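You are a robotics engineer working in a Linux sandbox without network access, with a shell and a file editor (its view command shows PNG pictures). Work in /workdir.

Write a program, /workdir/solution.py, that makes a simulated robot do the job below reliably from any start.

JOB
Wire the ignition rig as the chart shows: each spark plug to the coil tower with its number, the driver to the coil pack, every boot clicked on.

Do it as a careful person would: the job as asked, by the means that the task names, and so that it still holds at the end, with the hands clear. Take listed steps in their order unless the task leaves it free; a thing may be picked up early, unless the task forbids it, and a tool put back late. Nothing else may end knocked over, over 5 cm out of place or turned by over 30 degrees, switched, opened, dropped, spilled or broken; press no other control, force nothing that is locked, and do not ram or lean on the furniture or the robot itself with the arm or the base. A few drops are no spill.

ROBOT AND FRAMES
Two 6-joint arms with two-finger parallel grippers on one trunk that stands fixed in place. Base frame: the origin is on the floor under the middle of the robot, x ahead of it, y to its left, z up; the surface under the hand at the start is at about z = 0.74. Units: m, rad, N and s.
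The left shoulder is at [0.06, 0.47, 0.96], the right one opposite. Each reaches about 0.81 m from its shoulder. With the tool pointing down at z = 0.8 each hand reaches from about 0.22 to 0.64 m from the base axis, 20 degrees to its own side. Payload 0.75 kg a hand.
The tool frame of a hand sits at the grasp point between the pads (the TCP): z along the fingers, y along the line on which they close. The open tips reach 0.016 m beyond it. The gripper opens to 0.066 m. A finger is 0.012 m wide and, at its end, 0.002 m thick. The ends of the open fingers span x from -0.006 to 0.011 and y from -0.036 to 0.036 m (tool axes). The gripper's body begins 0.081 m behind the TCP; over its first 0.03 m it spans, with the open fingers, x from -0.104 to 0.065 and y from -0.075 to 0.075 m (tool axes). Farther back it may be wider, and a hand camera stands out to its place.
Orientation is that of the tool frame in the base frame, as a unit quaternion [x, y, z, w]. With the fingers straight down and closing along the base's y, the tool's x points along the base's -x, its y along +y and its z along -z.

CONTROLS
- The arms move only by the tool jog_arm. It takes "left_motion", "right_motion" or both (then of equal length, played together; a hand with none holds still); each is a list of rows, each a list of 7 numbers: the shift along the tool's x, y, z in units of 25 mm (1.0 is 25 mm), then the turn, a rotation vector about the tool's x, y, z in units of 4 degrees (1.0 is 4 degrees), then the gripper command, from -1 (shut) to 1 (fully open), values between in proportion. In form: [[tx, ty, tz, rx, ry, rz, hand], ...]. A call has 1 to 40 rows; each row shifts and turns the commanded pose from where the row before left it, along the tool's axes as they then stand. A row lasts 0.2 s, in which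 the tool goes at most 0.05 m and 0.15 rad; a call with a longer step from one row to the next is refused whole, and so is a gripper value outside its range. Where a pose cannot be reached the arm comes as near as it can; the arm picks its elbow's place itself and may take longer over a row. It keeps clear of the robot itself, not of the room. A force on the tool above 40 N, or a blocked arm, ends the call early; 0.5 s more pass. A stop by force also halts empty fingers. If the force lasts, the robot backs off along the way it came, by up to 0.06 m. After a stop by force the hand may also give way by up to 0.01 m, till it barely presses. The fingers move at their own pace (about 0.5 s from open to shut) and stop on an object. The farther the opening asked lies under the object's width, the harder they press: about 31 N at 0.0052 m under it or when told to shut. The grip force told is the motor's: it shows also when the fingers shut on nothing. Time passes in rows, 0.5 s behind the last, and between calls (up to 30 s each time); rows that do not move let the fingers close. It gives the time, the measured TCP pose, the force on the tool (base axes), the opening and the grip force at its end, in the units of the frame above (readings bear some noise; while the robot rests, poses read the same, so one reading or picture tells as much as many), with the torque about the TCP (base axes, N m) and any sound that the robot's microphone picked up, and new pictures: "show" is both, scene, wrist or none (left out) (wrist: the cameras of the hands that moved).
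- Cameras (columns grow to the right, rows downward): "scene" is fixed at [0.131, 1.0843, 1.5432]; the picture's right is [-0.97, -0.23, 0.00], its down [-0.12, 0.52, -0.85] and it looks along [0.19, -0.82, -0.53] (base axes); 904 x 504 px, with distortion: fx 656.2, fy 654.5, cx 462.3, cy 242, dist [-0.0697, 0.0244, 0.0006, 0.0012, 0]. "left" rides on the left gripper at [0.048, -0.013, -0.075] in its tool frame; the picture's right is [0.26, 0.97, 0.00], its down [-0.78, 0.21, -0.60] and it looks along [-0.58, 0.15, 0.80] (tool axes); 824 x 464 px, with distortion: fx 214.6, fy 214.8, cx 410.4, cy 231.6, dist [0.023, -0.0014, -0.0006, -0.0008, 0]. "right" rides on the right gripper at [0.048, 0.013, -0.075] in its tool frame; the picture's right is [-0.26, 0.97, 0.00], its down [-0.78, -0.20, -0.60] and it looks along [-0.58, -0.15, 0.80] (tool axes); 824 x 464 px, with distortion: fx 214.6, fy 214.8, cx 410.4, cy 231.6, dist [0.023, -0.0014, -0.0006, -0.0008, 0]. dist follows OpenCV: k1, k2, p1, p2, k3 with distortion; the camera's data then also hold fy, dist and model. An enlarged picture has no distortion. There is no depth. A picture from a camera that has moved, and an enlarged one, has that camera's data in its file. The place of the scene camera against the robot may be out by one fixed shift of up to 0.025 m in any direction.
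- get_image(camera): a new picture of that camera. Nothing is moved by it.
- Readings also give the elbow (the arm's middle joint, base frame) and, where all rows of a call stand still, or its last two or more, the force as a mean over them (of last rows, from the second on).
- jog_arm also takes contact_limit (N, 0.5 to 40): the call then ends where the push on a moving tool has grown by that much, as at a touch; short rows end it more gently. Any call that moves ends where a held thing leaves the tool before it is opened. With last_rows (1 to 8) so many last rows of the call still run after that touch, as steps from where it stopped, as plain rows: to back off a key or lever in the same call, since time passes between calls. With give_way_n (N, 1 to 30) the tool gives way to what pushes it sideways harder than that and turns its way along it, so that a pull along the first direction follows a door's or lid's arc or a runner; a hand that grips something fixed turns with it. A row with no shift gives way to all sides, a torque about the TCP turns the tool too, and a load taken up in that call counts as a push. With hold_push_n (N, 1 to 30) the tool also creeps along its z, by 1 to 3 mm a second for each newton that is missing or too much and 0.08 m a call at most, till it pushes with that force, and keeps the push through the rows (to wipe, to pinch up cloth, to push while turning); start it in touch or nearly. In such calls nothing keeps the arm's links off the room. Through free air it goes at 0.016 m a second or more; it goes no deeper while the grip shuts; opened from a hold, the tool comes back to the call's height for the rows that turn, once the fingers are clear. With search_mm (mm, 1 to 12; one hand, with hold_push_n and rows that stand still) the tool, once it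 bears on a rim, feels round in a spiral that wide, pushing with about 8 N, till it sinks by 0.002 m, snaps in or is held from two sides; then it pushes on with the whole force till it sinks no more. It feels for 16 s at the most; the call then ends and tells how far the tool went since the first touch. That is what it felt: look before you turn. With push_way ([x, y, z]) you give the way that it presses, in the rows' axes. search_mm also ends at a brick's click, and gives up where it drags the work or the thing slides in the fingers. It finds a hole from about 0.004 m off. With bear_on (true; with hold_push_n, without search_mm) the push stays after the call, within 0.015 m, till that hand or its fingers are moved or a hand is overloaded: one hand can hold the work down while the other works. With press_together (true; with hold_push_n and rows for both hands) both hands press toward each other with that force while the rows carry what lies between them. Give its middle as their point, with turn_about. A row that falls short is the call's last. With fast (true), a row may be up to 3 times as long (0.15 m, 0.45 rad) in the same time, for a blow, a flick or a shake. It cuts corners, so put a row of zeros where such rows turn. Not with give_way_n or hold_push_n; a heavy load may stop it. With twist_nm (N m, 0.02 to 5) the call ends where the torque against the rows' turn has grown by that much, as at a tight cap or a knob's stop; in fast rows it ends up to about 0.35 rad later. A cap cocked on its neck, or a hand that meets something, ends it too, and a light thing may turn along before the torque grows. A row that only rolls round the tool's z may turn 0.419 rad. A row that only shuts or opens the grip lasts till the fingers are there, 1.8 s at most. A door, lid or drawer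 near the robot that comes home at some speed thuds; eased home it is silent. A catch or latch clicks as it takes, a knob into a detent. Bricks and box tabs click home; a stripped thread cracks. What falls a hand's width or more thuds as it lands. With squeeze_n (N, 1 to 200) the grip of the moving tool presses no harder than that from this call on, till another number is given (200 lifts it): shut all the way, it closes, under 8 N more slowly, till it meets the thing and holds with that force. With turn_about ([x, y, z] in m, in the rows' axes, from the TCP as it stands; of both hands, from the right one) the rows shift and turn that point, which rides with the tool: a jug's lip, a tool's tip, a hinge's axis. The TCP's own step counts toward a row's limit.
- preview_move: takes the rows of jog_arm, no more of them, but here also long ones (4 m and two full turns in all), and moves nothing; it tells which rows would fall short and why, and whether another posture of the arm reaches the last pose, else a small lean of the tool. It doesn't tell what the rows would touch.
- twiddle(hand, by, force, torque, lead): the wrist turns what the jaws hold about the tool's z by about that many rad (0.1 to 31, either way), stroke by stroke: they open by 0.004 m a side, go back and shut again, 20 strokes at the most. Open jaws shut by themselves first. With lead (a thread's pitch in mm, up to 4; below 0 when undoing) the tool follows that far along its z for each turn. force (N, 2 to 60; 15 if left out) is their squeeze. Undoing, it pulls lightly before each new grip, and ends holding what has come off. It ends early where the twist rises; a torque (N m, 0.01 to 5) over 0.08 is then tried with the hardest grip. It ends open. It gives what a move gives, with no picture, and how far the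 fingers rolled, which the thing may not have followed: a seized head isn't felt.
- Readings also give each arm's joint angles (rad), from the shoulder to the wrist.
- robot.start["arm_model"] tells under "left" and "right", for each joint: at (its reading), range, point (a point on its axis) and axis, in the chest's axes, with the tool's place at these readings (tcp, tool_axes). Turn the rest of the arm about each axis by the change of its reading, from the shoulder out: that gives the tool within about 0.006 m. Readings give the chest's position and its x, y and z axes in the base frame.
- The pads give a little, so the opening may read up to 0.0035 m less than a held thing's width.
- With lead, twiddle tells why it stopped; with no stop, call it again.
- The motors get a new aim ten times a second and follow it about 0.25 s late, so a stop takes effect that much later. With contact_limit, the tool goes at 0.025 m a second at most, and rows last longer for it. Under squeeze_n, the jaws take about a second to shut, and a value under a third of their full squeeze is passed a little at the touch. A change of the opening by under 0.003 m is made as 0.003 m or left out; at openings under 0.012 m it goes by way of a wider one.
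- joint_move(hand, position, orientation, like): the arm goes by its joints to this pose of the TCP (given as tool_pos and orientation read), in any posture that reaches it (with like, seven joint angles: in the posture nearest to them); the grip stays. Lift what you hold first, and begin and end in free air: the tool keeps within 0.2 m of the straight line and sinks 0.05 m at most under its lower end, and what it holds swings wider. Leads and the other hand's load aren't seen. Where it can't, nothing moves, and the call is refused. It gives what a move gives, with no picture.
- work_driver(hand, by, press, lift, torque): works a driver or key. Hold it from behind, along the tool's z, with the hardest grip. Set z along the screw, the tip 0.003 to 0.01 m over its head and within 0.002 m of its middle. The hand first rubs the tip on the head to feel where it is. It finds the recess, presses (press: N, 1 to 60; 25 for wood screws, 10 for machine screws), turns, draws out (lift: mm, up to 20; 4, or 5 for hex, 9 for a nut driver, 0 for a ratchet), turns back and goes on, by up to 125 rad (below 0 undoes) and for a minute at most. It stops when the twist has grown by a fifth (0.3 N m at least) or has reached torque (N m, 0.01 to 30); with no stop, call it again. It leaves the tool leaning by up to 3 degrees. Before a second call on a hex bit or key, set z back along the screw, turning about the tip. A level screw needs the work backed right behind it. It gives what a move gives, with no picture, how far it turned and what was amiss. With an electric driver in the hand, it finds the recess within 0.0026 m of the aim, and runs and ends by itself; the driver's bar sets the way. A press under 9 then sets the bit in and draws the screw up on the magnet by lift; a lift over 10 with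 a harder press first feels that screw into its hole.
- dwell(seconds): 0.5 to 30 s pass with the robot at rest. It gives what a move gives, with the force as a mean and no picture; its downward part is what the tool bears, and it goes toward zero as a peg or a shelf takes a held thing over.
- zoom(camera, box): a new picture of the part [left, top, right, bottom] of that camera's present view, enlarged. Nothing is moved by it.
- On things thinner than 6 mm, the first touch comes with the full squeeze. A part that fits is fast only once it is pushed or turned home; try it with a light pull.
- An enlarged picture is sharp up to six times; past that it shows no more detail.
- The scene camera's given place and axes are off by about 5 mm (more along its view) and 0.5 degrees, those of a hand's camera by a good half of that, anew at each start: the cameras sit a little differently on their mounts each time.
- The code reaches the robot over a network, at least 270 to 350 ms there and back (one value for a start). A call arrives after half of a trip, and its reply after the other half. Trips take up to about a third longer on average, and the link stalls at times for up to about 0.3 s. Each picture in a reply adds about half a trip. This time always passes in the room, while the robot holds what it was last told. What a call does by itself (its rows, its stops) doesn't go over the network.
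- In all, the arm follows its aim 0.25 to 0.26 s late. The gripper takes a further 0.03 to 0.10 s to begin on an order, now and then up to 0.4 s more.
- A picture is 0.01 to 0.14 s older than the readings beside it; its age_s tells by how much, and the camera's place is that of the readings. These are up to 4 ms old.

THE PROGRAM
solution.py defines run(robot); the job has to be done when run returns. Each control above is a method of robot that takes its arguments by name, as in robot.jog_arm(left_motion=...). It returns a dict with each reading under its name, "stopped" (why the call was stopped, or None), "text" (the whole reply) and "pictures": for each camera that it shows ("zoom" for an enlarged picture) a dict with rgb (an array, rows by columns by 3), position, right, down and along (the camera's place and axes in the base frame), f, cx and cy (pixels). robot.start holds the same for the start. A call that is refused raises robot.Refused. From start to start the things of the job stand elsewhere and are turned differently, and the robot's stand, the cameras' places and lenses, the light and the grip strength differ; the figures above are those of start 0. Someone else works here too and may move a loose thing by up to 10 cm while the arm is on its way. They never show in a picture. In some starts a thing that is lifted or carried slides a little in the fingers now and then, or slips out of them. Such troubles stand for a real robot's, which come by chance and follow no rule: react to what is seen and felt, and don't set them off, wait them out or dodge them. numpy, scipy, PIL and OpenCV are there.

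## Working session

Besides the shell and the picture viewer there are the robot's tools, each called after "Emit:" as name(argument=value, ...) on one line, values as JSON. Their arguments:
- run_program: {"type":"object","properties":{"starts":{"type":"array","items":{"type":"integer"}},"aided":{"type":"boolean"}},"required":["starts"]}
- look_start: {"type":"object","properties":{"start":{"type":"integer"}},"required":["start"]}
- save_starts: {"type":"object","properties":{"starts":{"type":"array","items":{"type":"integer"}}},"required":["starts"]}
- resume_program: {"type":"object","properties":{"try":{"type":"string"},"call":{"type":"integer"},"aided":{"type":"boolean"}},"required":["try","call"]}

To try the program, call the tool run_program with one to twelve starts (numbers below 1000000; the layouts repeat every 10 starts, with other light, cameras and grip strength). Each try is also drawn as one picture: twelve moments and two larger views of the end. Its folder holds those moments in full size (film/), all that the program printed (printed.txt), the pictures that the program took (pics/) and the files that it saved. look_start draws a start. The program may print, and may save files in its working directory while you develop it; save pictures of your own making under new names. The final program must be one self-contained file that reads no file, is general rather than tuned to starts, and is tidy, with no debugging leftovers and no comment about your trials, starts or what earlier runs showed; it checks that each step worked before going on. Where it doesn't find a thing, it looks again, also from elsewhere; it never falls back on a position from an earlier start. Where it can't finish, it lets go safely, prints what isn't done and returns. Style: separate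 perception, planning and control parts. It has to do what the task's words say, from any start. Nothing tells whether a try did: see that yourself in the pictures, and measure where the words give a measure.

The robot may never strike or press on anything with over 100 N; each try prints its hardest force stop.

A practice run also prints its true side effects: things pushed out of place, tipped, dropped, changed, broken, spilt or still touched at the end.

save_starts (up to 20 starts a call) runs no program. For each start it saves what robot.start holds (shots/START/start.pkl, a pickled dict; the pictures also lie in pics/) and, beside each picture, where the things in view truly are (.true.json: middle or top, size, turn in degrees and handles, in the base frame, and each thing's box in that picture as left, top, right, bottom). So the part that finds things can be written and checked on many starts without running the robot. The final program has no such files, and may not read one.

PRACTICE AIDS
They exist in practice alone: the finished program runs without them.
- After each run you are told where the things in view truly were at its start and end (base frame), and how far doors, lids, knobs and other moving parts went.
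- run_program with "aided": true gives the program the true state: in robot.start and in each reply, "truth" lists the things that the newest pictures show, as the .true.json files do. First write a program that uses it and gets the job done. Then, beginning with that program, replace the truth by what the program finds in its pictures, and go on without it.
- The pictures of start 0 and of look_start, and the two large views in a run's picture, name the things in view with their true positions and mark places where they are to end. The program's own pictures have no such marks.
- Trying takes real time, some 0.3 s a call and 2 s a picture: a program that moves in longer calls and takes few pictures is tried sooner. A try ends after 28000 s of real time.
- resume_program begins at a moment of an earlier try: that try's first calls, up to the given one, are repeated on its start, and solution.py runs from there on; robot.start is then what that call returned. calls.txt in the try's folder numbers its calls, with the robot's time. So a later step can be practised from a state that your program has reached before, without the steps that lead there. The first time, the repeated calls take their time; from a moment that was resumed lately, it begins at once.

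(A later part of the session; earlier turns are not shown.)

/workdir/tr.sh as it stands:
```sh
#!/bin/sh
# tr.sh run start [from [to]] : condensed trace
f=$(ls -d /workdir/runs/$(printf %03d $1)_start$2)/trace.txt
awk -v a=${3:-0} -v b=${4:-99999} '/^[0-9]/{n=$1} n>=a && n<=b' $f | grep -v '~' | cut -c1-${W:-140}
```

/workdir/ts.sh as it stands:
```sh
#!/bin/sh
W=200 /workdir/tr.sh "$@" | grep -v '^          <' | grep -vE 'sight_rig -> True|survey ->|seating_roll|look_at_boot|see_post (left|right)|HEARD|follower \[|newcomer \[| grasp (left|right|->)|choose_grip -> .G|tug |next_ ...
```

View /workdir/view/a.jpg

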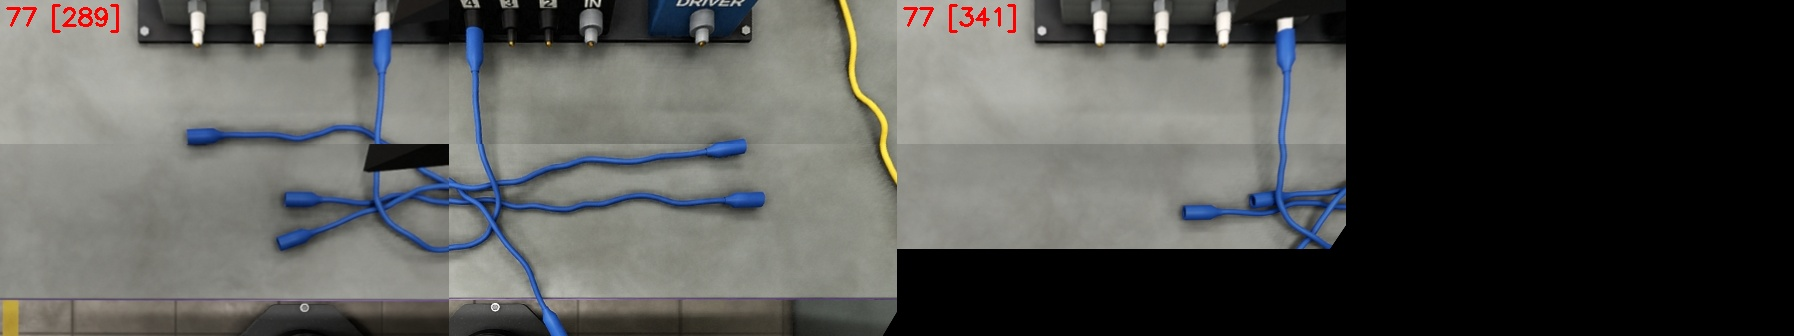

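```bash
cd /workdir && ./ts.sh 18 76 | sed -n '1,200p' | awk 'NR>25' | head -100
```

```text
266 check_posts []
266 take right <b [-108. -259. -40] [ 29 -49 0] 0.93>
276 take_other_end right
285 follower -> <b [-172 275 -40] [10 56 0] 0.98>
285 take left <b [-172 275 -40] [10 56 0] 0.98>
295 carry 1 7
324 PUSH 1 click
331 finish_lead 7 1
354 PUSH 7 click
359 see_post -> <b [ 14 -125 1] [57 0 0] 0.97>
361 begin_plug_lead [[0 4] [2 6]]
367 check_posts []
367 take left <b [-216 183 -40] [-9 57 0] 0.98>
377 held -> True <b [-13 -0. 19] [-50 0 28] 0.82> w=0.0175
377 take_other_end left
386 follower -> <b [-196 -371 -40] [ 0 -57 0] 0.98>
386 take right <b [-196 -371 -40] [ 0 -57 0] 0.98>
396 carry 2 6
406 held -> True <b [-13 0 20. ] [-50 0 28] 0.84> w=0.0175
424 PUSH 2 click
431 finish_lead 6 2
433 held -> True <b [-15 0 20. ] [-50 0 28] 0.68> w=0.0178
436 DROP right <b [-19 -82 -0] [57 0 0] 0.68>
439 FAILED a move was cut short: the held thing left the tool (forced)
442 held -> False <b [-15 0 20. ] [-50 0 28] 0.68> w=0.0
446 finish_lead 6 2
452 check_posts []
452 newcomer -> [<b [ -22 -135 -40] [ 52 -24 0] 0.84> True]
453 take right <b [ -22 -135 -40] [ 52 -24 0] 0.84>
453 choose_grip -> [None inf]
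453 shift <b [ -22 -135 -40] [ 52 -24 0] 0.84> right 0.0220
466 choose_grip -> [None inf]
466 shift <b [ -28 -129 -32] [ 49 -26 -13] 0.72> right 0.0350
485 lay_down -> <b [-109 -172 -40] [ 2 -57 0] 1.00>
497 held -> True <b [-12 1. 21] [-49 1 29] 0.94> w=0.0173
502 DROP right <b [-26 -85 -1] [57 0 0] 0.83>
505 FAILED a move was cut short: the held thing left the tool (forced)
508 held -> False <b [-12 0 21] [-49 1 29] 0.83> w=0.0
512 finish_lead 6 2
518 check_posts []
518 newcomer -> [<b [ -32 -129 -21] [ 51 -25 -3] 0.67> True]
519 take right <b [ -32 -129 -21] [ 51 -25 -3] 0.67>
519 choose_grip -> [None inf]
519 shift <b [ -32 -129 -21] [ 51 -25 -3] 0.67> right 0.0220
525 FAILED a blue boot is no longer where it was
530 finish_lead 6 2
536 check_posts []
536 newcomer -> [<b [ -34. -131 -16] [ 51 -26 -2] 0.70> True]
537 take right <b [ -34. -131 -16] [ 51 -26 -2] 0.70>
539 shift <b [ -34. -131 -16] [ 51 -26 -2] 0.70> right 0.0220
555 shift <b [ -35. -129 -18. ] [ 51 -27 -3] 0.69> right 0.0350
561 FAILED a blue boot is no longer where it was
566 finish_lead 6 2
572 check_posts []
572 newcomer -> [<b [ -37. -135 -21] [ 50 -27 -4] 0.76> True]
573 take right <b [ -37. -135 -21] [ 50 -27 -4] 0.76>
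573 choose_grip -> [None inf]
573 shift <b [ -37. -135 -21] [ 50 -27 -4] 0.76> right 0.0220
582 FAILED a blue boot is no longer where it was
587 finish_lead 6 2
593 check_posts []
593 newcomer -> [<b [ -29 -124 -40] [ 51 -26 0] 0.78> True]
594 take right <b [ -29 -124 -40] [ 51 -26 0] 0.78>
594 choose_grip -> [None inf]
594 shift <b [ -29 -124 -40] [ 51 -26 0] 0.78> right 0.0220
596 FAILED a blue boot is no longer where it was
600 finish_lead 6 2
606 check_posts []
606 newcomer -> [<b [ -29 -127 -40] [ 51 -27 0] 0.77> True]
607 take right <b [ -29 -127 -40] [ 51 -27 0] 0.77>
609 shift <b [ -29 -127 -40] [ 51 -27 0] 0.77> right 0.0220
611 FAILED a blue boot is no longer where it was
615 finish_lead 6 2
621 check_posts []
621 newcomer -> [<b [ -36 -135 -23] [ 50 -28 -3] 0.77> True]
622 take right <b [ -36 -135 -23] [ 50 -28 -3] 0.77>
622 choose_grip -> [None inf]
622 shift <b [ -36 -135 -23] [ 50 -28 -3] 0.77> right 0.0220
627 FAILED a blue boot lies out of reach
631 finish_lead 6 2
637 check_posts []
637 newcomer -> [<b [ -29 -124 -40] [ 51 -27 0] 0.80> True]
638 take right <b [ -29 -124 -40] [ 51 -27 0] 0.80>
638 choose_grip -> [None inf]
638 shift <b [ -29 -124 -40] [ 51 -27 0] 0.80> right 0.0220
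640 FAILED a blue boot is no longer where it was
644 finish_lead 6 2
650 check_posts []
650 newcomer -> [<b [ -36 -135. -23] [ 50 -27 -4] 0.76> True]
651 take right <b [ -36 -135. -23] [ 50 -27 -4] 0.76>
653 shift <b [ -36 -135. -23] [ 50 -27 -4] 0.76> right 0.0220
659 FAILED a blue boot lies out of reach
663 finish_lead 6 2
669 check_posts []
669 newcomer -> [<b [ -36 -134 -23] [ 50 -28 -3] 0.78> True]
670 take right <b [ -36 -134 -23] [ 50 -28 -3] 0.78>
672 shift <b [ -36 -134 -23] [ 50 -28 -3] 0.78> right 0.0220
677 FAILED a blue boot lies out of reach
681 finish_lead 6 2
687 check_posts []
```

```bash
cd /workdir && cat pv.py && python pv.py 18:76 512,562 6
```

```text
import sys
from tools import *
L=load(sys.argv[1]); ns=[int(a) for a in sys.argv[2].split(',')]
ims=pics(L,ns[0],ns[1]) if len(ns)==2 else sum([pics(L,n,n) for n in ns],[])
cols=int(sys.argv[3]) if len(sys.argv)>3 else 3
ims=[cv2.resize(i,(1500//cols,int(1500/cols*i.shape[0]/i.shape[1])),interpolation=cv2.INTER_AREA) for i in ims]
sheet(ims,cols,'view/a.jpg'); print(len(ims))
16
```

View /workdir/view/a.jpg

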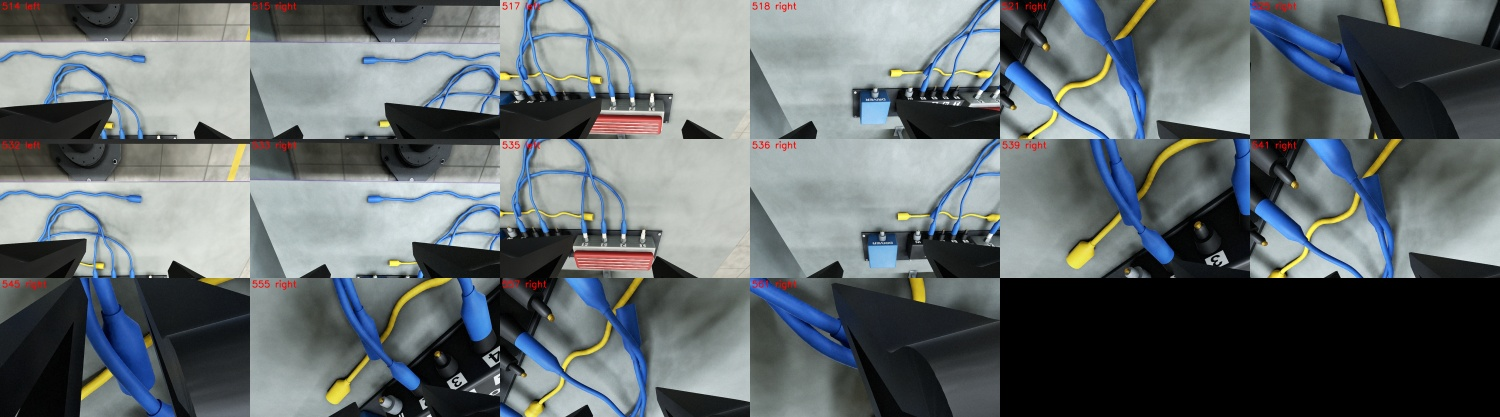

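```bash
cd /workdir; for d in runs/*; do n=$(grep -a "left the tool" $d/printed.txt 2>/dev/null | grep -av forced | grep -ac "STOP"); [ "$n" != 0 ] && echo $d $n; done
```

```text
(no output)
```

```bash
cd /workdir && cat devtrouble.py && cat src/m_arm.py
```

```text
# ---- dev: scrambled layouts and forced drops ----
_rng=None; _drops=[0]; _armed=[False]
_rn=read_numbers; _job=[None]
_ji=Job.__init__
def _init(self,robot):
    global _rng
    _ji(self,robot); _job[0]=self
    _rng=np.random.default_rng(int(robot.start['pictures']['scene']['rgb'].sum())%10**9)
Job.__init__=_init
def read_numbers(arms,cameras):
    r=_rn(arms,cameras); j=_job[0]
    for k in range(SCRAMBLE):
        try:
            j.look_round(); boots=j.bench.free(); b=boots[_rng.integers(len(boots))]; arm=j.arm_near(b)
            withdraw(j.other(arm))
            if not grasp(arm,cameras,b,SHIFTING_GRIPS,set(),[]): continue
            places=[]
            for _ in range(30):
                m=b.middle+_rng.uniform(0,.12)*b.axis+_rng.uniform(-.16,.16)*X; m[2]=BENCH_Z+b.kind.boot_radius+0.007
                if -.275<m[0]<-.035 and abs(m[1])<.47:
                    a=unit((m-b.middle+_rng.uniform(.15,.5)*b.axis)*(1,1,0)); places.append(Boot(b.kind,m+BARREL_MIDDLE*a,a))
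            rise(arm); lay_down(arm,places+[b],set())
        except StepFailed:
            with contextlib.suppress(StepFailed): j.stand_back()
    _note('SCRAMBLED'); _armed[0]=True
    return r
_sd=send
def send(aims,rest=0):
    r=_sd(aims,rest)
    for arm in aims:
        if _armed[0] and not r and arm.held and arm.width>.01 and _drops[0]<DROPS and not _push[0] and arm.carried.mouth[2]>-.03 and arm.carried.mouth[0]<-.012 and _rng.random()<DROP_CHANCE*(12 if _job[0].halves(DRIVER_LEAD) and _job[0].fetched<1 else 2 if _job[0].halves() else 1):
            _drops[0]+=1; _note('DROP',arm.hand,_s(arm.carried))
            for o in (.035,0.): arm.opening=o; _sd({arm:[]},3)
            return 'the held thing left the tool (forced)'
    return r


# ======================================================================================
# Control: arms and cameras
# ======================================================================================


class StepFailed(Exception):
    """A step did not work out; the message says which."""


class Link:
    """Passes calls on to the robot and counts the clicks that it hears."""

    def __init__(self, robot):
        self.robot, self.start, self.clicks = robot, robot.start, 0

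    def call(self, control, **arguments):
        try:
            reply = getattr(self.robot, control)(**arguments)
        except self.robot.Refused as refusal:
            raise StepFailed(f"{control} was refused: {refusal}") from refusal
        self.clicks += any(sound in str(reply.get("heard")) for sound in ("snap", "click"))
        return reply


class Arm:
    """One arm's state in the rig's frame, and its motor aims, which allow for joint friction."""

    STIFFNESS = np.array([140.0, 110.0, 380.0, 48.0, 50.0, 10.0])  # N m per rad
    LAG_RISING = np.array([0.004, 0.002, 0.004, 0.004, 0.005, 0.004])
    LAG_FALLING = -np.array([0.004, 0.032, 0.018, 0.004, 0.005, 0.005])
    LAG_SPREAD = np.array([0.008, 0.018, 0.014, 0.010, 0.010, 0.012])

    def __init__(self, link, hand, calibration):
        self.link, self.hand, self.side, self.calibration = link, hand, SIDE[hand], calibration
        self.kinematics = calibration.kinematics[hand]
        self.lag_rising, self.lag_falling = self.LAG_RISING.copy(), self.LAG_FALLING.copy()
        self.opening, self.held, self.snagged = FULL_OPENING, None, False
        self.take(link.start)
        self.aim, self.trim = self.q.copy(), np.zeros(6)

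    def take(self, reply):
        """Take over the readings of a reply."""
        q = np.array(reply[self.hand + "_joint angles"], float)[Kinematics.MOVING]
        tool, jacobian = self.kinematics.jacobian(q)
        weighted = jacobian.T * np.repeat([50.0, 0.5], 3)
        miss = tool.to(read_tool(reply, self.hand))
        self.q = q + np.linalg.solve(weighted @ jacobian + np.eye(6), weighted @ miss)
        self.width = reply[self.hand + "_grip_width"]
        self.force = self.calibration.rig.R.T @ reply[self.hand + "_wrist_force"]

    def tool_at(self, q):
        """The tool's true frame, trimmed by the latest close look at the rig."""
        return self.calibration.tool(self.hand, q).moved(self.trim[:3], self.trim[3:])

    @property
    def tool(self):
        return self.tool_at(self.q)

    @property
    def carried(self):
        """The held boot in the rig's frame."""
        return self.held.seen_from(self.tool.inv())

    def solve(self, tool, opening=None):
        """Joint readings of an easy posture for a true tool frame, clear of the trunk, or None."""
        q = self.calibration.joints(self.hand, tool.moved(-self.trim[:3], -self.trim[3:]))
        if q is None or not self.kinematics.is_easy(q):
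            return None
        hand = hand_points(max(self.opening, HOLDING_WIDTH) if opening is None else opening)
        return q if trunk_clearance(self.kinematics.forward(q)(hand)) > 0 else None

    def nearest(self, tool):
        """This tool frame, moved toward the shoulder or away from the trunk till the arm reaches it."""
        shoulder = self.calibration.rig.inv()(self.kinematics.points[1])
        inward = unit((shoulder - tool.p) * (1, 1, 0))
        near = (tool.moved(way * shift ** 2) for shift in np.arange(0, 0.5, 0.025) for way in (X, inward))
        return next((frame for frame in near if self.solve(frame) is not None), tool)

    def path_to(self, goals, step):
        """Joint readings that take the tool along straight lines through the goals."""
        path, start = [self.q], self.tool
        for goal in goals:
            first, last = path[-1], self.solve(goal)
            if last is None:
                raise StepFailed(f"the {self.hand} arm does not reach")
            count = int(max(norm(goal.p - start.p), np.abs(last - first).max() / 4) / step) + 1
            for share in np.arange(1, count + 1) / count:
                rough = first + share * (last - first)
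                q = self.solve(Frame(self.tool_at(rough).R, start.p + share * (goal.p - start.p)))
                path.append(rough if q is None or np.abs(q - rough).max() > 1.2 else q)
            start = goal

    def aims_along(self, path):
        """Aims that lead a joint path by what each joint trails in its direction."""
        lag, aims = self.aim - self.q, []
        for change, q in zip(np.diff(path, axis=0), path[1:]):
            lag = np.where(change > 6e-4, self.lag_rising, np.where(change < -6e-4, self.lag_falling, lag))
            aims.append(q + lag)
        return aims

    def learn_lag(self, change):
        share = np.where(np.abs(change) > 0.004, 0.7, 0.4)
        for sense, lag, usual in ((1, self.lag_rising, self.LAG_RISING), (-1, self.lag_falling, self.LAG_FALLING)):
            seen = np.clip(self.aim - self.q, usual - self.LAG_SPREAD, usual + self.LAG_SPREAD)
            lag += (sense * change > 6e-4) * share * (seen - lag)

    def row_aims(self, aims):
        """The present aim and these, with so many between that each step fits a row."""
        steps, ahead = [self.aim], list(aims)[::-1]
        while ahead:
            way = self.kinematics.forward(steps[-1]).to(self.kinematics.forward(ahead[-1]))
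            if norm(way[:3]) < 0.044 and norm(way[3:]) < 0.135 and np.abs(ahead[-1] - steps[-1]).max() < 0.2:
                steps.append(ahead.pop())
            else:
                ahead.append((steps[-1] + ahead[-1]) / 2)
        return np.array(steps)

    def rows(self, steps, count, rest):
        """Rows for jog_arm: these steps spread over count rows, then rest rows standing still."""
        times = np.r_[np.linspace(0, len(steps) - 1, count + 1), [len(steps)] * rest]
        joints = np.column_stack([np.interp(times, np.arange(len(steps)), joint) for joint in steps.T])
        frames = [self.kinematics.forward(q) for q in joints]
        moves = [before.inv() @ after for before, after in zip(frames, frames[1:])]
        grip = 2 * self.opening / FULL_OPENING - 1
        return [np.r_[move.p / 0.025, np.degrees(rotvec(move.R)) / 4, grip].tolist() for move in moves]

    def move(self, *goals, step=0.03, rest=0):
        move_together({self: goals}, step, rest)

    def settle(self, goal, within=0.001, tries=4):
        """Correct what is left after a move."""
        for _ in range(tries):
            if norm(goal.p - self.tool.p) < within:
                break
            self.move(goal, step=0.005)

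    def slopes_at(self, point):
        """How each joint shifts and turns the hand at this point."""
        rig = self.calibration.rig
        tool, jacobian = self.kinematics.jacobian(self.calibration.true_joints(self.hand, self.q))
        return np.kron(np.eye(2), rig.R.T) @ carried(rig(point) - tool.p) @ jacobian

    def aim_at(self, q):
        """Set the aim outright. Rows only add to it, and the robot changes it when it cuts one short."""
        tool = self.kinematics.forward(q)
        try:
            reply = self.link.call("joint_move", hand=self.hand, position=tool.p.tolist(),
                                   orientation=Rotation.from_matrix(tool.R).as_quat().tolist(),
                                   like=np.insert(q, 2, 0.0).tolist())
        except StepFailed:
            send({self: [q]})
            return
        self.take(reply)
        self.aim = (self.q if reply["stopped"] else q).copy()

    def relax(self):
        """Stop pushing."""
        self.aim_at(self.q + (self.lag_rising + self.lag_falling) / 2)

    def set_opening(self, opening):
        self.opening = opening
        send({self: []}, rest=3)


def send(aims, rest=0):
    """Command arms through lists of joint aims; gives why they stopped, or None."""
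    steps = {arm: arm.row_aims(aims[arm]) for arm in aims}
    count = max(map(len, steps.values())) - 1
    rows = {arm.hand + "_motion": arm.rows(steps[arm], count, rest) for arm in aims}
    for first in range(0, count + rest, 40):
        reply = next(iter(aims)).link.call("jog_arm", **{name: rows[name][first:first + 40] for name in rows})
        stopped = reply["stopped"] or ("a pose was out of reach" if "out of reach" in reply["text"] else None)
        for arm in aims:
            arm.take(reply)
            arm.aim = arm.q.copy() if stopped else steps[arm][-1]
        if stopped:
            return stopped
    return None


def move_together(goals, step=0.03, rest=0):
    """Move each arm through its list of tool frames; one that meets with force goes back."""
    paths = {arm: arm.path_to(goals[arm], step) for arm in goals}
    stopped = send({arm: arm.aims_along(paths[arm]) for arm in paths}, rest)
    if stopped:
        for arm, path in paths.items():
            arm.relax()
            if "force on the tool" in stopped and f"{arm.hand} hand" in stopped:
                arm.snagged = True
                send({arm: arm.aims_along([arm.q, *path[max(norm(path - arm.q).argmin() - 1, 0)::-1]])})
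        raise StepFailed(f"a move was cut short: {stopped}")
    for arm, path in paths.items():
        arm.learn_lag(path[-1] - path[-2])


class Cameras:
    """Takes pictures whose frames are given in the rig's frame."""

    def __init__(self, link, calibration, arms):
        self.link, self.calibration, self.arms = link, calibration, arms
        self.lenses, self.labels = link.start["pictures"], Labels()

    def frame(self, name):
        if name == "scene":
            return self.calibration.camera(name, None)
        return self.arms[name].tool @ self.calibration.mount(name)

    def look(self, name, points, margin=0.0):
        """An enlarged picture that just holds these points."""
        lens = self.lenses[name]
        size = np.array(lens["rgb"].shape[1::-1], float)
        local = self.frame(name).inv()(np.atleast_2d(points))
        flat = local[:, :2] / np.maximum(local[:, 2:], 0.02)
        square = np.minimum(np.sum(flat ** 2, axis=1, keepdims=True), 5.0)
        k1, k2 = lens["dist"][:2] if lens.get("dist") is not None else (0.0, 0.0)
        pixels = (lens["cx"], lens["cy"]) + lens["f"] * flat * (1 + k1 * square + k2 * square ** 2)
        border = margin * lens["f"] / np.maximum(local[:, 2:], 0.02)
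        low, high = (pixels - border).min(axis=0).clip(0, size), (pixels + border).max(axis=0).clip(0, size)
        half = size / 2 * np.clip(((high - low) / size).max(), 1 / 6, 1)
        middle = np.clip((low + high) / 2, half, size - half)
        box = np.rint(np.r_[middle - half, middle + half]).astype(int).tolist()
        view = View(self.link.call("zoom", camera=name, box=box)["pictures"]["zoom"])
        if name in self.arms:
            arm = self.arms[name]
            q = arm.kinematics.inverse(view.frame @ self.calibration.mounts[name].inv(), arm.q)
            arm.q = arm.q if q is None else q
        view.frame = self.frame(name)
        return view

    def sight_rig(self, name, points, margin=0.02):
        """Look at a part of the rig and set the camera's frame right by it; the view or None."""
        view, arm = self.look(name, points, margin), self.arms.get(name)
        seen = self.calibration.sight(name, arm.q if arm else None, Colours(view))
        if seen is None:
            return None
        view.frame = seen
        self.labels.collect(view)
        if arm:
            arm.trim = self.calibration.tool(name, arm.q).to(seen @ self.calibration.mount(name).inv())
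        return view
```

```bash
cd /workdir && cat tr.sh; ls runs/018_start77; for d in runs/*; do n=$(grep -a "left the tool" $d/trace.txt 2>/dev/null | grep -av forced | grep -ac "STOP"); [ "$n" != 0 ] && echo $d $n; done; echo; for d in runs/*; do n=$(grep -ac "slipped" $d/printed.txt 2>/dev/null); [ "$n" != 0 ] && echo $d slipped $n; done; ls runs | wc -l
```

```text
#!/bin/sh
# tr.sh run start [from [to]] : condensed trace
f=$(ls -d /workdir/runs/$(printf %03d $1)_start$2)/trace.txt
awk -v a=${3:-0} -v b=${4:-99999} '/^[0-9]/{n=$1} n>=a && n<=b' $f | grep -v '~' | cut -c1-${W:-140}
calls.txt
film
film.png
frames.pkl
log.pkl
pics
printed.txt
solution.py
trace.txt
runs/010_start20 1
runs/018_start77 3

runs/009_start21 slipped 1
runs/010_start23 slipped 1
runs/010_start24 slipped 7
runs/014_start37 slipped 1
runs/015_start42 slipped 1
runs/015_start44 slipped 1
runs/015_start48 slipped 1
runs/017_start63 slipped 1
runs/018_start70 slipped 1
runs/018_start78 slipped 1
73
```

```bash
cd /workdir && for r in "17 63" "18 70" "18 78" "18 71"; do echo "== $r"; W=170 ./tr.sh $r | grep -v '^          <' | grep -B7 -A5 -E "FAILED.*(slipped|force on)" | sed -E 's/\.[0-9]([] ])/\1/g; s/ +/ /g' | cut -c1-140; done
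```

```text
== 17 63
474 see_post -> <b [ 15 309 0] [57 0 0] 0.98>
476 finish_lead 4 0
476 seat right 4
476 seating_roll -> 10
478 feel_and_see_held -> True <b [-15 0 20] [-50 0 27] 0.84> w=0.0174
482 sight_rig -> True [ 0 0 0 2 0 -2] 13
483 feel_and_see_held -> True <b [-16 0 22] [-38 -7 42] 0.69> w=0.0174
483 FAILED the boot slipped in the right hand
483 recover
487 feel_and_see_held -> True <b [-16 0 22] [-37 -7 43] 0.69> w=0.0174
487 put_away right
487 lay_down right [<b [ -99 -156 -40] [ 3 -57 0] 1.00> <b [-114 -156 -40] [ 1 -57 0] 1.00> <b [ -83 -156 -40] [ 4 -57 0] 1.00> <b [ -68.
487 FAILED there is no place to lay a boot down
== 18 70
443 see_post left 1
444 sight_rig -> True [-0 -0 -0 2 0 0] 14
445 see_post -> <b [ 15 239 1. ] [57 -1 2] 0.98>
447 finish_lead 7 1
447 seat right 7
447 seating_roll -> 0
449 feel_and_see_held -> True <b [-15 -1 3] [-54 -2 -18] 0.72> w=0.0166
449 FAILED the boot slipped in the right hand
449 recover
453 feel_and_see_held -> True <b [-15 -1 3] [-54 -2 -18] 0.72> w=0.0166
453 put_away right
453 lay_down right .. None
458 lay_down -> <b [ -91 -222 -40] [ 4 -57 0] 1.00>
== 18 78
429 grasp -> <b [-82 276. -40] [-2 57 0] 0.99>
430 feel_and_see_held -> True <b [-13 -0 20] [-50 -1 29] 0.81> w=0.0176
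430 next_pair -> [1 7]
430 carry 1 7
433 seat left 1
433 seating_roll -> 10
435 feel_and_see_held -> True <b [-16 -0. 14] [-56 1 12] 0.88> w=0.0168
435 FAILED the boot slipped in the left hand
435 recover
437 feel_and_see_held -> True <b [-16 -0. 14] [-56 1 12] 0.86> w=0.0168
437 put_away left
437 lay_down left .. right
442 lay_down -> <b [-135 260 -40] [-19 54 0] 1.00>
== 18 71
```

```bash
cd /workdir && grep -a -c "grasp_overhang" runs/017*/trace.txt runs/018*/trace.txt; cat devtail.py | head -70
```

```text
runs/017_start60/trace.txt:0
runs/017_start63/trace.txt:0
runs/017_start64/trace.txt:0
runs/017_start67/trace.txt:0
runs/017_start68/trace.txt:0
runs/017_start69/trace.txt:0
runs/018_start70/trace.txt:0
runs/018_start71/trace.txt:0
runs/018_start72/trace.txt:0
runs/018_start74/trace.txt:0
runs/018_start75/trace.txt:4
runs/018_start76/trace.txt:0
runs/018_start77/trace.txt:0
runs/018_start78/trace.txt:0

# ---- dev tracing ----
np.set_printoptions(precision=1,suppress=True,linewidth=250)
_tr=None; _R=None; _depth=[0]
def _s(v):
    if isinstance(v,Boot): return f"<{v.kind.name[0]} {np.round(v.mouth*1e3,1)} {np.round(v.axis*57.3).astype(int)} {v.match:.2f}>"
    if isinstance(v,Arm): return v.hand
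    if isinstance(v,Grip): return f"G({v.pitch},{v.roll},{v.turn},{v.behind_mouth*1e3:.0f},{v.aside*1e3:.0f})"
    if isinstance(v,Bench): return ''.join('\n          '+_s(b)+f' {b.post}' for b in sorted(v.boots,key=lambda b:-b.mouth[1]))
    if isinstance(v,(list,tuple)): return '['+' '.join(_s(x) for x in v)+']' if len(v)<9 else '..'
    if isinstance(v,(bool,np.bool_,int,str,type(None))): return str(v)
    if isinstance(v,float): return f'{v:.4f}'
    return ''
def _note(*a): print(_R.n,' '*_depth[0],*a,file=_tr,flush=True)
def _wrap(holder,name,before=True,after=None):
    f=holder[name] if isinstance(holder,dict) else getattr(holder,name)
    def g(*a,**k):
        if before: _note(name,*[x for x in map(_s,a) if x])
        _depth[0]+=1
        try: r=f(*a,**k)
        except StepFailed as e:
            if not getattr(e,'seen',0): e.seen=1; _note('FAILED',e)
            raise
        finally: _depth[0]-=1
        t=after(r,*a) if after else None
        if t: _note(name,'->',t)
        return r
    holder.__setitem__(name,g) if isinstance(holder,dict) else setattr(holder,name,g)
_g=globals(); _push=[False]
for _n in('lay_down','grasp','grasp_overhang','see_post','follower','newcomer'): _wrap(_g,_n,True,lambda r,*a:_s(r))
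for _n in('survey','look_at_boot','seating_roll','next_pair'): _wrap(_g,_n,False,lambda r,*a:_s(r))
_wrap(_g,'choose_grip',False,lambda r,*a:_s(r) if len(a[2])>5 else None)
_wrap(_g,'seat'); _wrap(_g,'hoist'); _wrap(_g,'tug'); _wrap(Link,'call',False)
_wrap(_g,'feel_and_see_held',False,lambda r,arm,c:f'{r} {_s(arm.held)} w={arm.width}')
_wrap(Cameras,'sight_rig',False,lambda r,c,name,*a:f'{r is not None} {c.arms[name].trim*1e3 if name in c.arms else ""} {len(c.calibration.sightings)}')
for _n in('begin_plug_lead','finish_lead','begin_driver_lead','take','shift','take_other_end','carry','recover','put_away','check_posts','draw_driver_lead'): _wrap(Job,_n)
_ph=push_home
def push_home(arm,post,frame_at):
    _push[0]=(arm,post,[(0,0,0,0)],arm.aim-arm.q); r=_ph(arm,post,frame_at); S=np.array(_push[0][2]); _push[0]=False
    _note('PUSH',post,'click' if r else 'NOCLICK',f'steps {len(S)-1} depth {S[:,3].max()*1e3:.1f} push {S[:,0].max():.0f} reading {S[:,1].max():.0f} off {S[:,2].max()*1e3:.1f} after',(arm.carried.mouth-TIPS[post])*1e3); return r
def _sent(r,aims,*a):
    if _push[0]:
        arm,post,S,idle=_push[0]; b=arm.carried; g=(arm.slopes_at(b.mouth)[0]/arm.STIFFNESS)[[0,3,4]]; f=g@(arm.aim-arm.q-idle)[[0,3,4]]/(g@g); S.append((f,norm(arm.force),norm((b.mouth-TIPS[post])[1:]),b.mouth[0]))
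        return f'{"STOP" if r else "~"} {(b.mouth-TIPS[post])*1e3} {b.axis[1:]*57.3} {arm.force} {(arm.aim-arm.q)*1e3} {f:.1f} {r}'
    if r: return 'STOP '+r
    for arm in aims:
        if np.abs(arm.aim-arm.q).max()>.06: return f'BIGLAG {arm.hand} {(arm.aim-arm.q)*1e3} {arm.q} {arm.force}'
_wrap(_g,'send',False,_sent)
_lk=Cameras.look
def _look(self,name,*a,**k):
    v=_lk(self,name,*a,**k); _pk.dump((_R.n,v.frame.R,v.frame.p,*((self.calibration.mount(name).R,self.calibration.mount(name).p) if name in self.arms else (None,None))),_fr); _fr.flush(); return v
Cameras.look=_look
_run=run
def run(robot):
    global _tr,_R,_fr
    _tr=open('trace.txt','w'); _fr=open('frames.pkl','wb'); _R=_Logged(robot); _run(_R)
```

```bash
cd /workdir && for r in 018_start70 018_start71 016_start52; do echo == $r; grep -a -B4 -A3 "STOP.*force on" runs/$r/trace.txt | sed -E 's/\.[0-9]([] ])/\1/g; s/ +/ /g' | cut -c1-150; done
```

```text
== 018_start70
943 send -> ~ [15 0 -0] [ 0 -0. ] [-23 -5 10] [-37 -16 -10 -32 -29 2] 14 None
944 send -> ~ [16. 0 -0] [0 0] [-19 1. 12. ] [-41 -16 -15 -30. -24 -0] 14 None
945 send -> ~ [16 0 -0] [0 0] [-24 -1 11] [-45 -16 -20 -29 -21 -1] 14 None
946 send -> ~ [16 0 -0] [0 0] [-27 -4 9] [-49 -15 -25 -29 -18 -3] 15 None
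947 send -> STOP [15 0 -0. ] [ 0 -0. ] [-5 -4 4] [0. 0. 0. 0. 0. 0.] -0 stopped in row 1 (right hand): the force on the tool passed its limit at 40 N 
948 PUSH 6 NOCLICK steps 13 depth 16 push 15 reading 30 off 0 after [15 0 0]
949 feel_and_see_held -> True <b [-14 -0 17] [-50 0 29] 0.67> w=0.0166
949 seating_roll -> 0
== 018_start71
1041 send -> ~ [14 -0 -1] [0 0] [-14 -0 5] [-34 -23 -5 -32 -29 -7] 9 None
1042 send -> ~ [15. -0 -1] [0 0] [-14 2 7] [-39 -25 -7. -34 -32. -10] 11 None
1043 send -> ~ [15 -0 -1] [0 0] [-27 -14 6. ] [-44 -27. -7 -37 -35 -9] 12 None
1044 send -> ~ [18 -0 -0] [0 0] [-15 1 2] [-43 -29. -5 -41 -26 -4] 12 None
1045 send -> STOP [18 -0 -0] [0 0] [ -9 -11 -1] [0. 0. 0. 0. 0. 0.] -1 stopped in row 1 (right hand): the force on the tool passed its limit at 40 N (
1046 PUSH 5 NOCLICK steps 12 depth 18 push 12 reading 32 off 1 after [18 -0 -0]
1047 feel_and_see_held -> True <b [-11 -0 15. ] [-51 -1 27] 0.74> w=0.0168
1047 seating_roll -> 0
--
1056 send -> ~ [15 -0 0] [0 0. ] [-23 -7 6] [-43 -27 -13 -29 -29 -10. ] 12 None
1057 send -> ~ [15 -0 0] [ 0 -0] [-30 -16 6] [-47 -27 -13 -35 -33 -10] 13 None
1058 send -> ~ [15 -0 0. ] [ 0 -0] [-16 5. 7] [-51 -28 -9 -40 -37. -9] 15 None
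1059 send -> ~ [20. -0 -0] [-0. 0] [-14. 7 4] [-49 -29 -14 -42 -19 -13] 14 None
1060 send -> STOP [19 -0 -0] [0 0] [4 9 4] [0. 0. 0. 0. 0. 0.] -0 stopped in row 1 (right hand): the force on the tool passed its limit at 40 N (the r
1061 PUSH 5 NOCLICK steps 13 depth 20 push 15 reading 35 off 0 after [19 -0 -0]
1064 see_post right 5
1065 sight_rig -> True [ 0 0 -0 0 -4 -0] 16
--
1079 send -> ~ [15 0 -0] [ 0 -0] [-23 -21 0] [-20 -11 -25 -32 0 -4] 6 None
1080 send -> ~ [15 0 -0] [ 0 -0] [-6 4 4] [-25 -17 -14. -36 -10 -2] 8 None
1081 send -> ~ [15 0 -0] [0 0. ] [-18 -10 2] [-31 -18 -14 -39 -13 -2] 9 None
1082 send -> ~ [15 0 -0] [0 0] [-21 -7 4] [-36 -20 -15 -40 -16. -2] 10 None
1083 send -> STOP [15 0 -0] [0 0] [ -7 -11 -0] [0. 0. 0. 0. 0. 0.] -1 stopped in row 1 (right hand): the force on the tool passed its limit at 40 N (t
1084 PUSH 5 NOCLICK steps 9 depth 15 push 11 reading 32 off 0 after [15 0. -0]
1085 feel_and_see_held -> True <b [-15 -0 17. ] [-50 0 28] 0.69> w=0.0168
1085 seating_roll -> 0
== 016_start52
434 send -> ~ [10. -0 0. ] [ 0 -0. ] [-16 -7 6] [-27 -16 -10 -22 -24. -2] 7 None
435 send -> ~ [11 0 -0] [-0 0] [-18 -8 5] [-29 -18 -12 -25 -18 -11] 7 None
436 send -> ~ [12. 0 -0] [-0 0] [-16 -4 5] [-36 -20 -13 -26 -24 -14] 9 None
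437 HEARD snap
437 send -> STOP [15. 0 -0] [0 0] [-1 -2 1] [0. 0. 0. 0. 0. 0.] -1 stopped in row 1 (right hand): the force on the tool passed its limit at 40 N (the 
438 PUSH 4 click steps 9 depth 15 push 9 reading 33 off 0 after [14 0 -0]
441 see_post right 4
442 sight_rig -> True [ 0. 0 -0 1. -2 -0] 16
```

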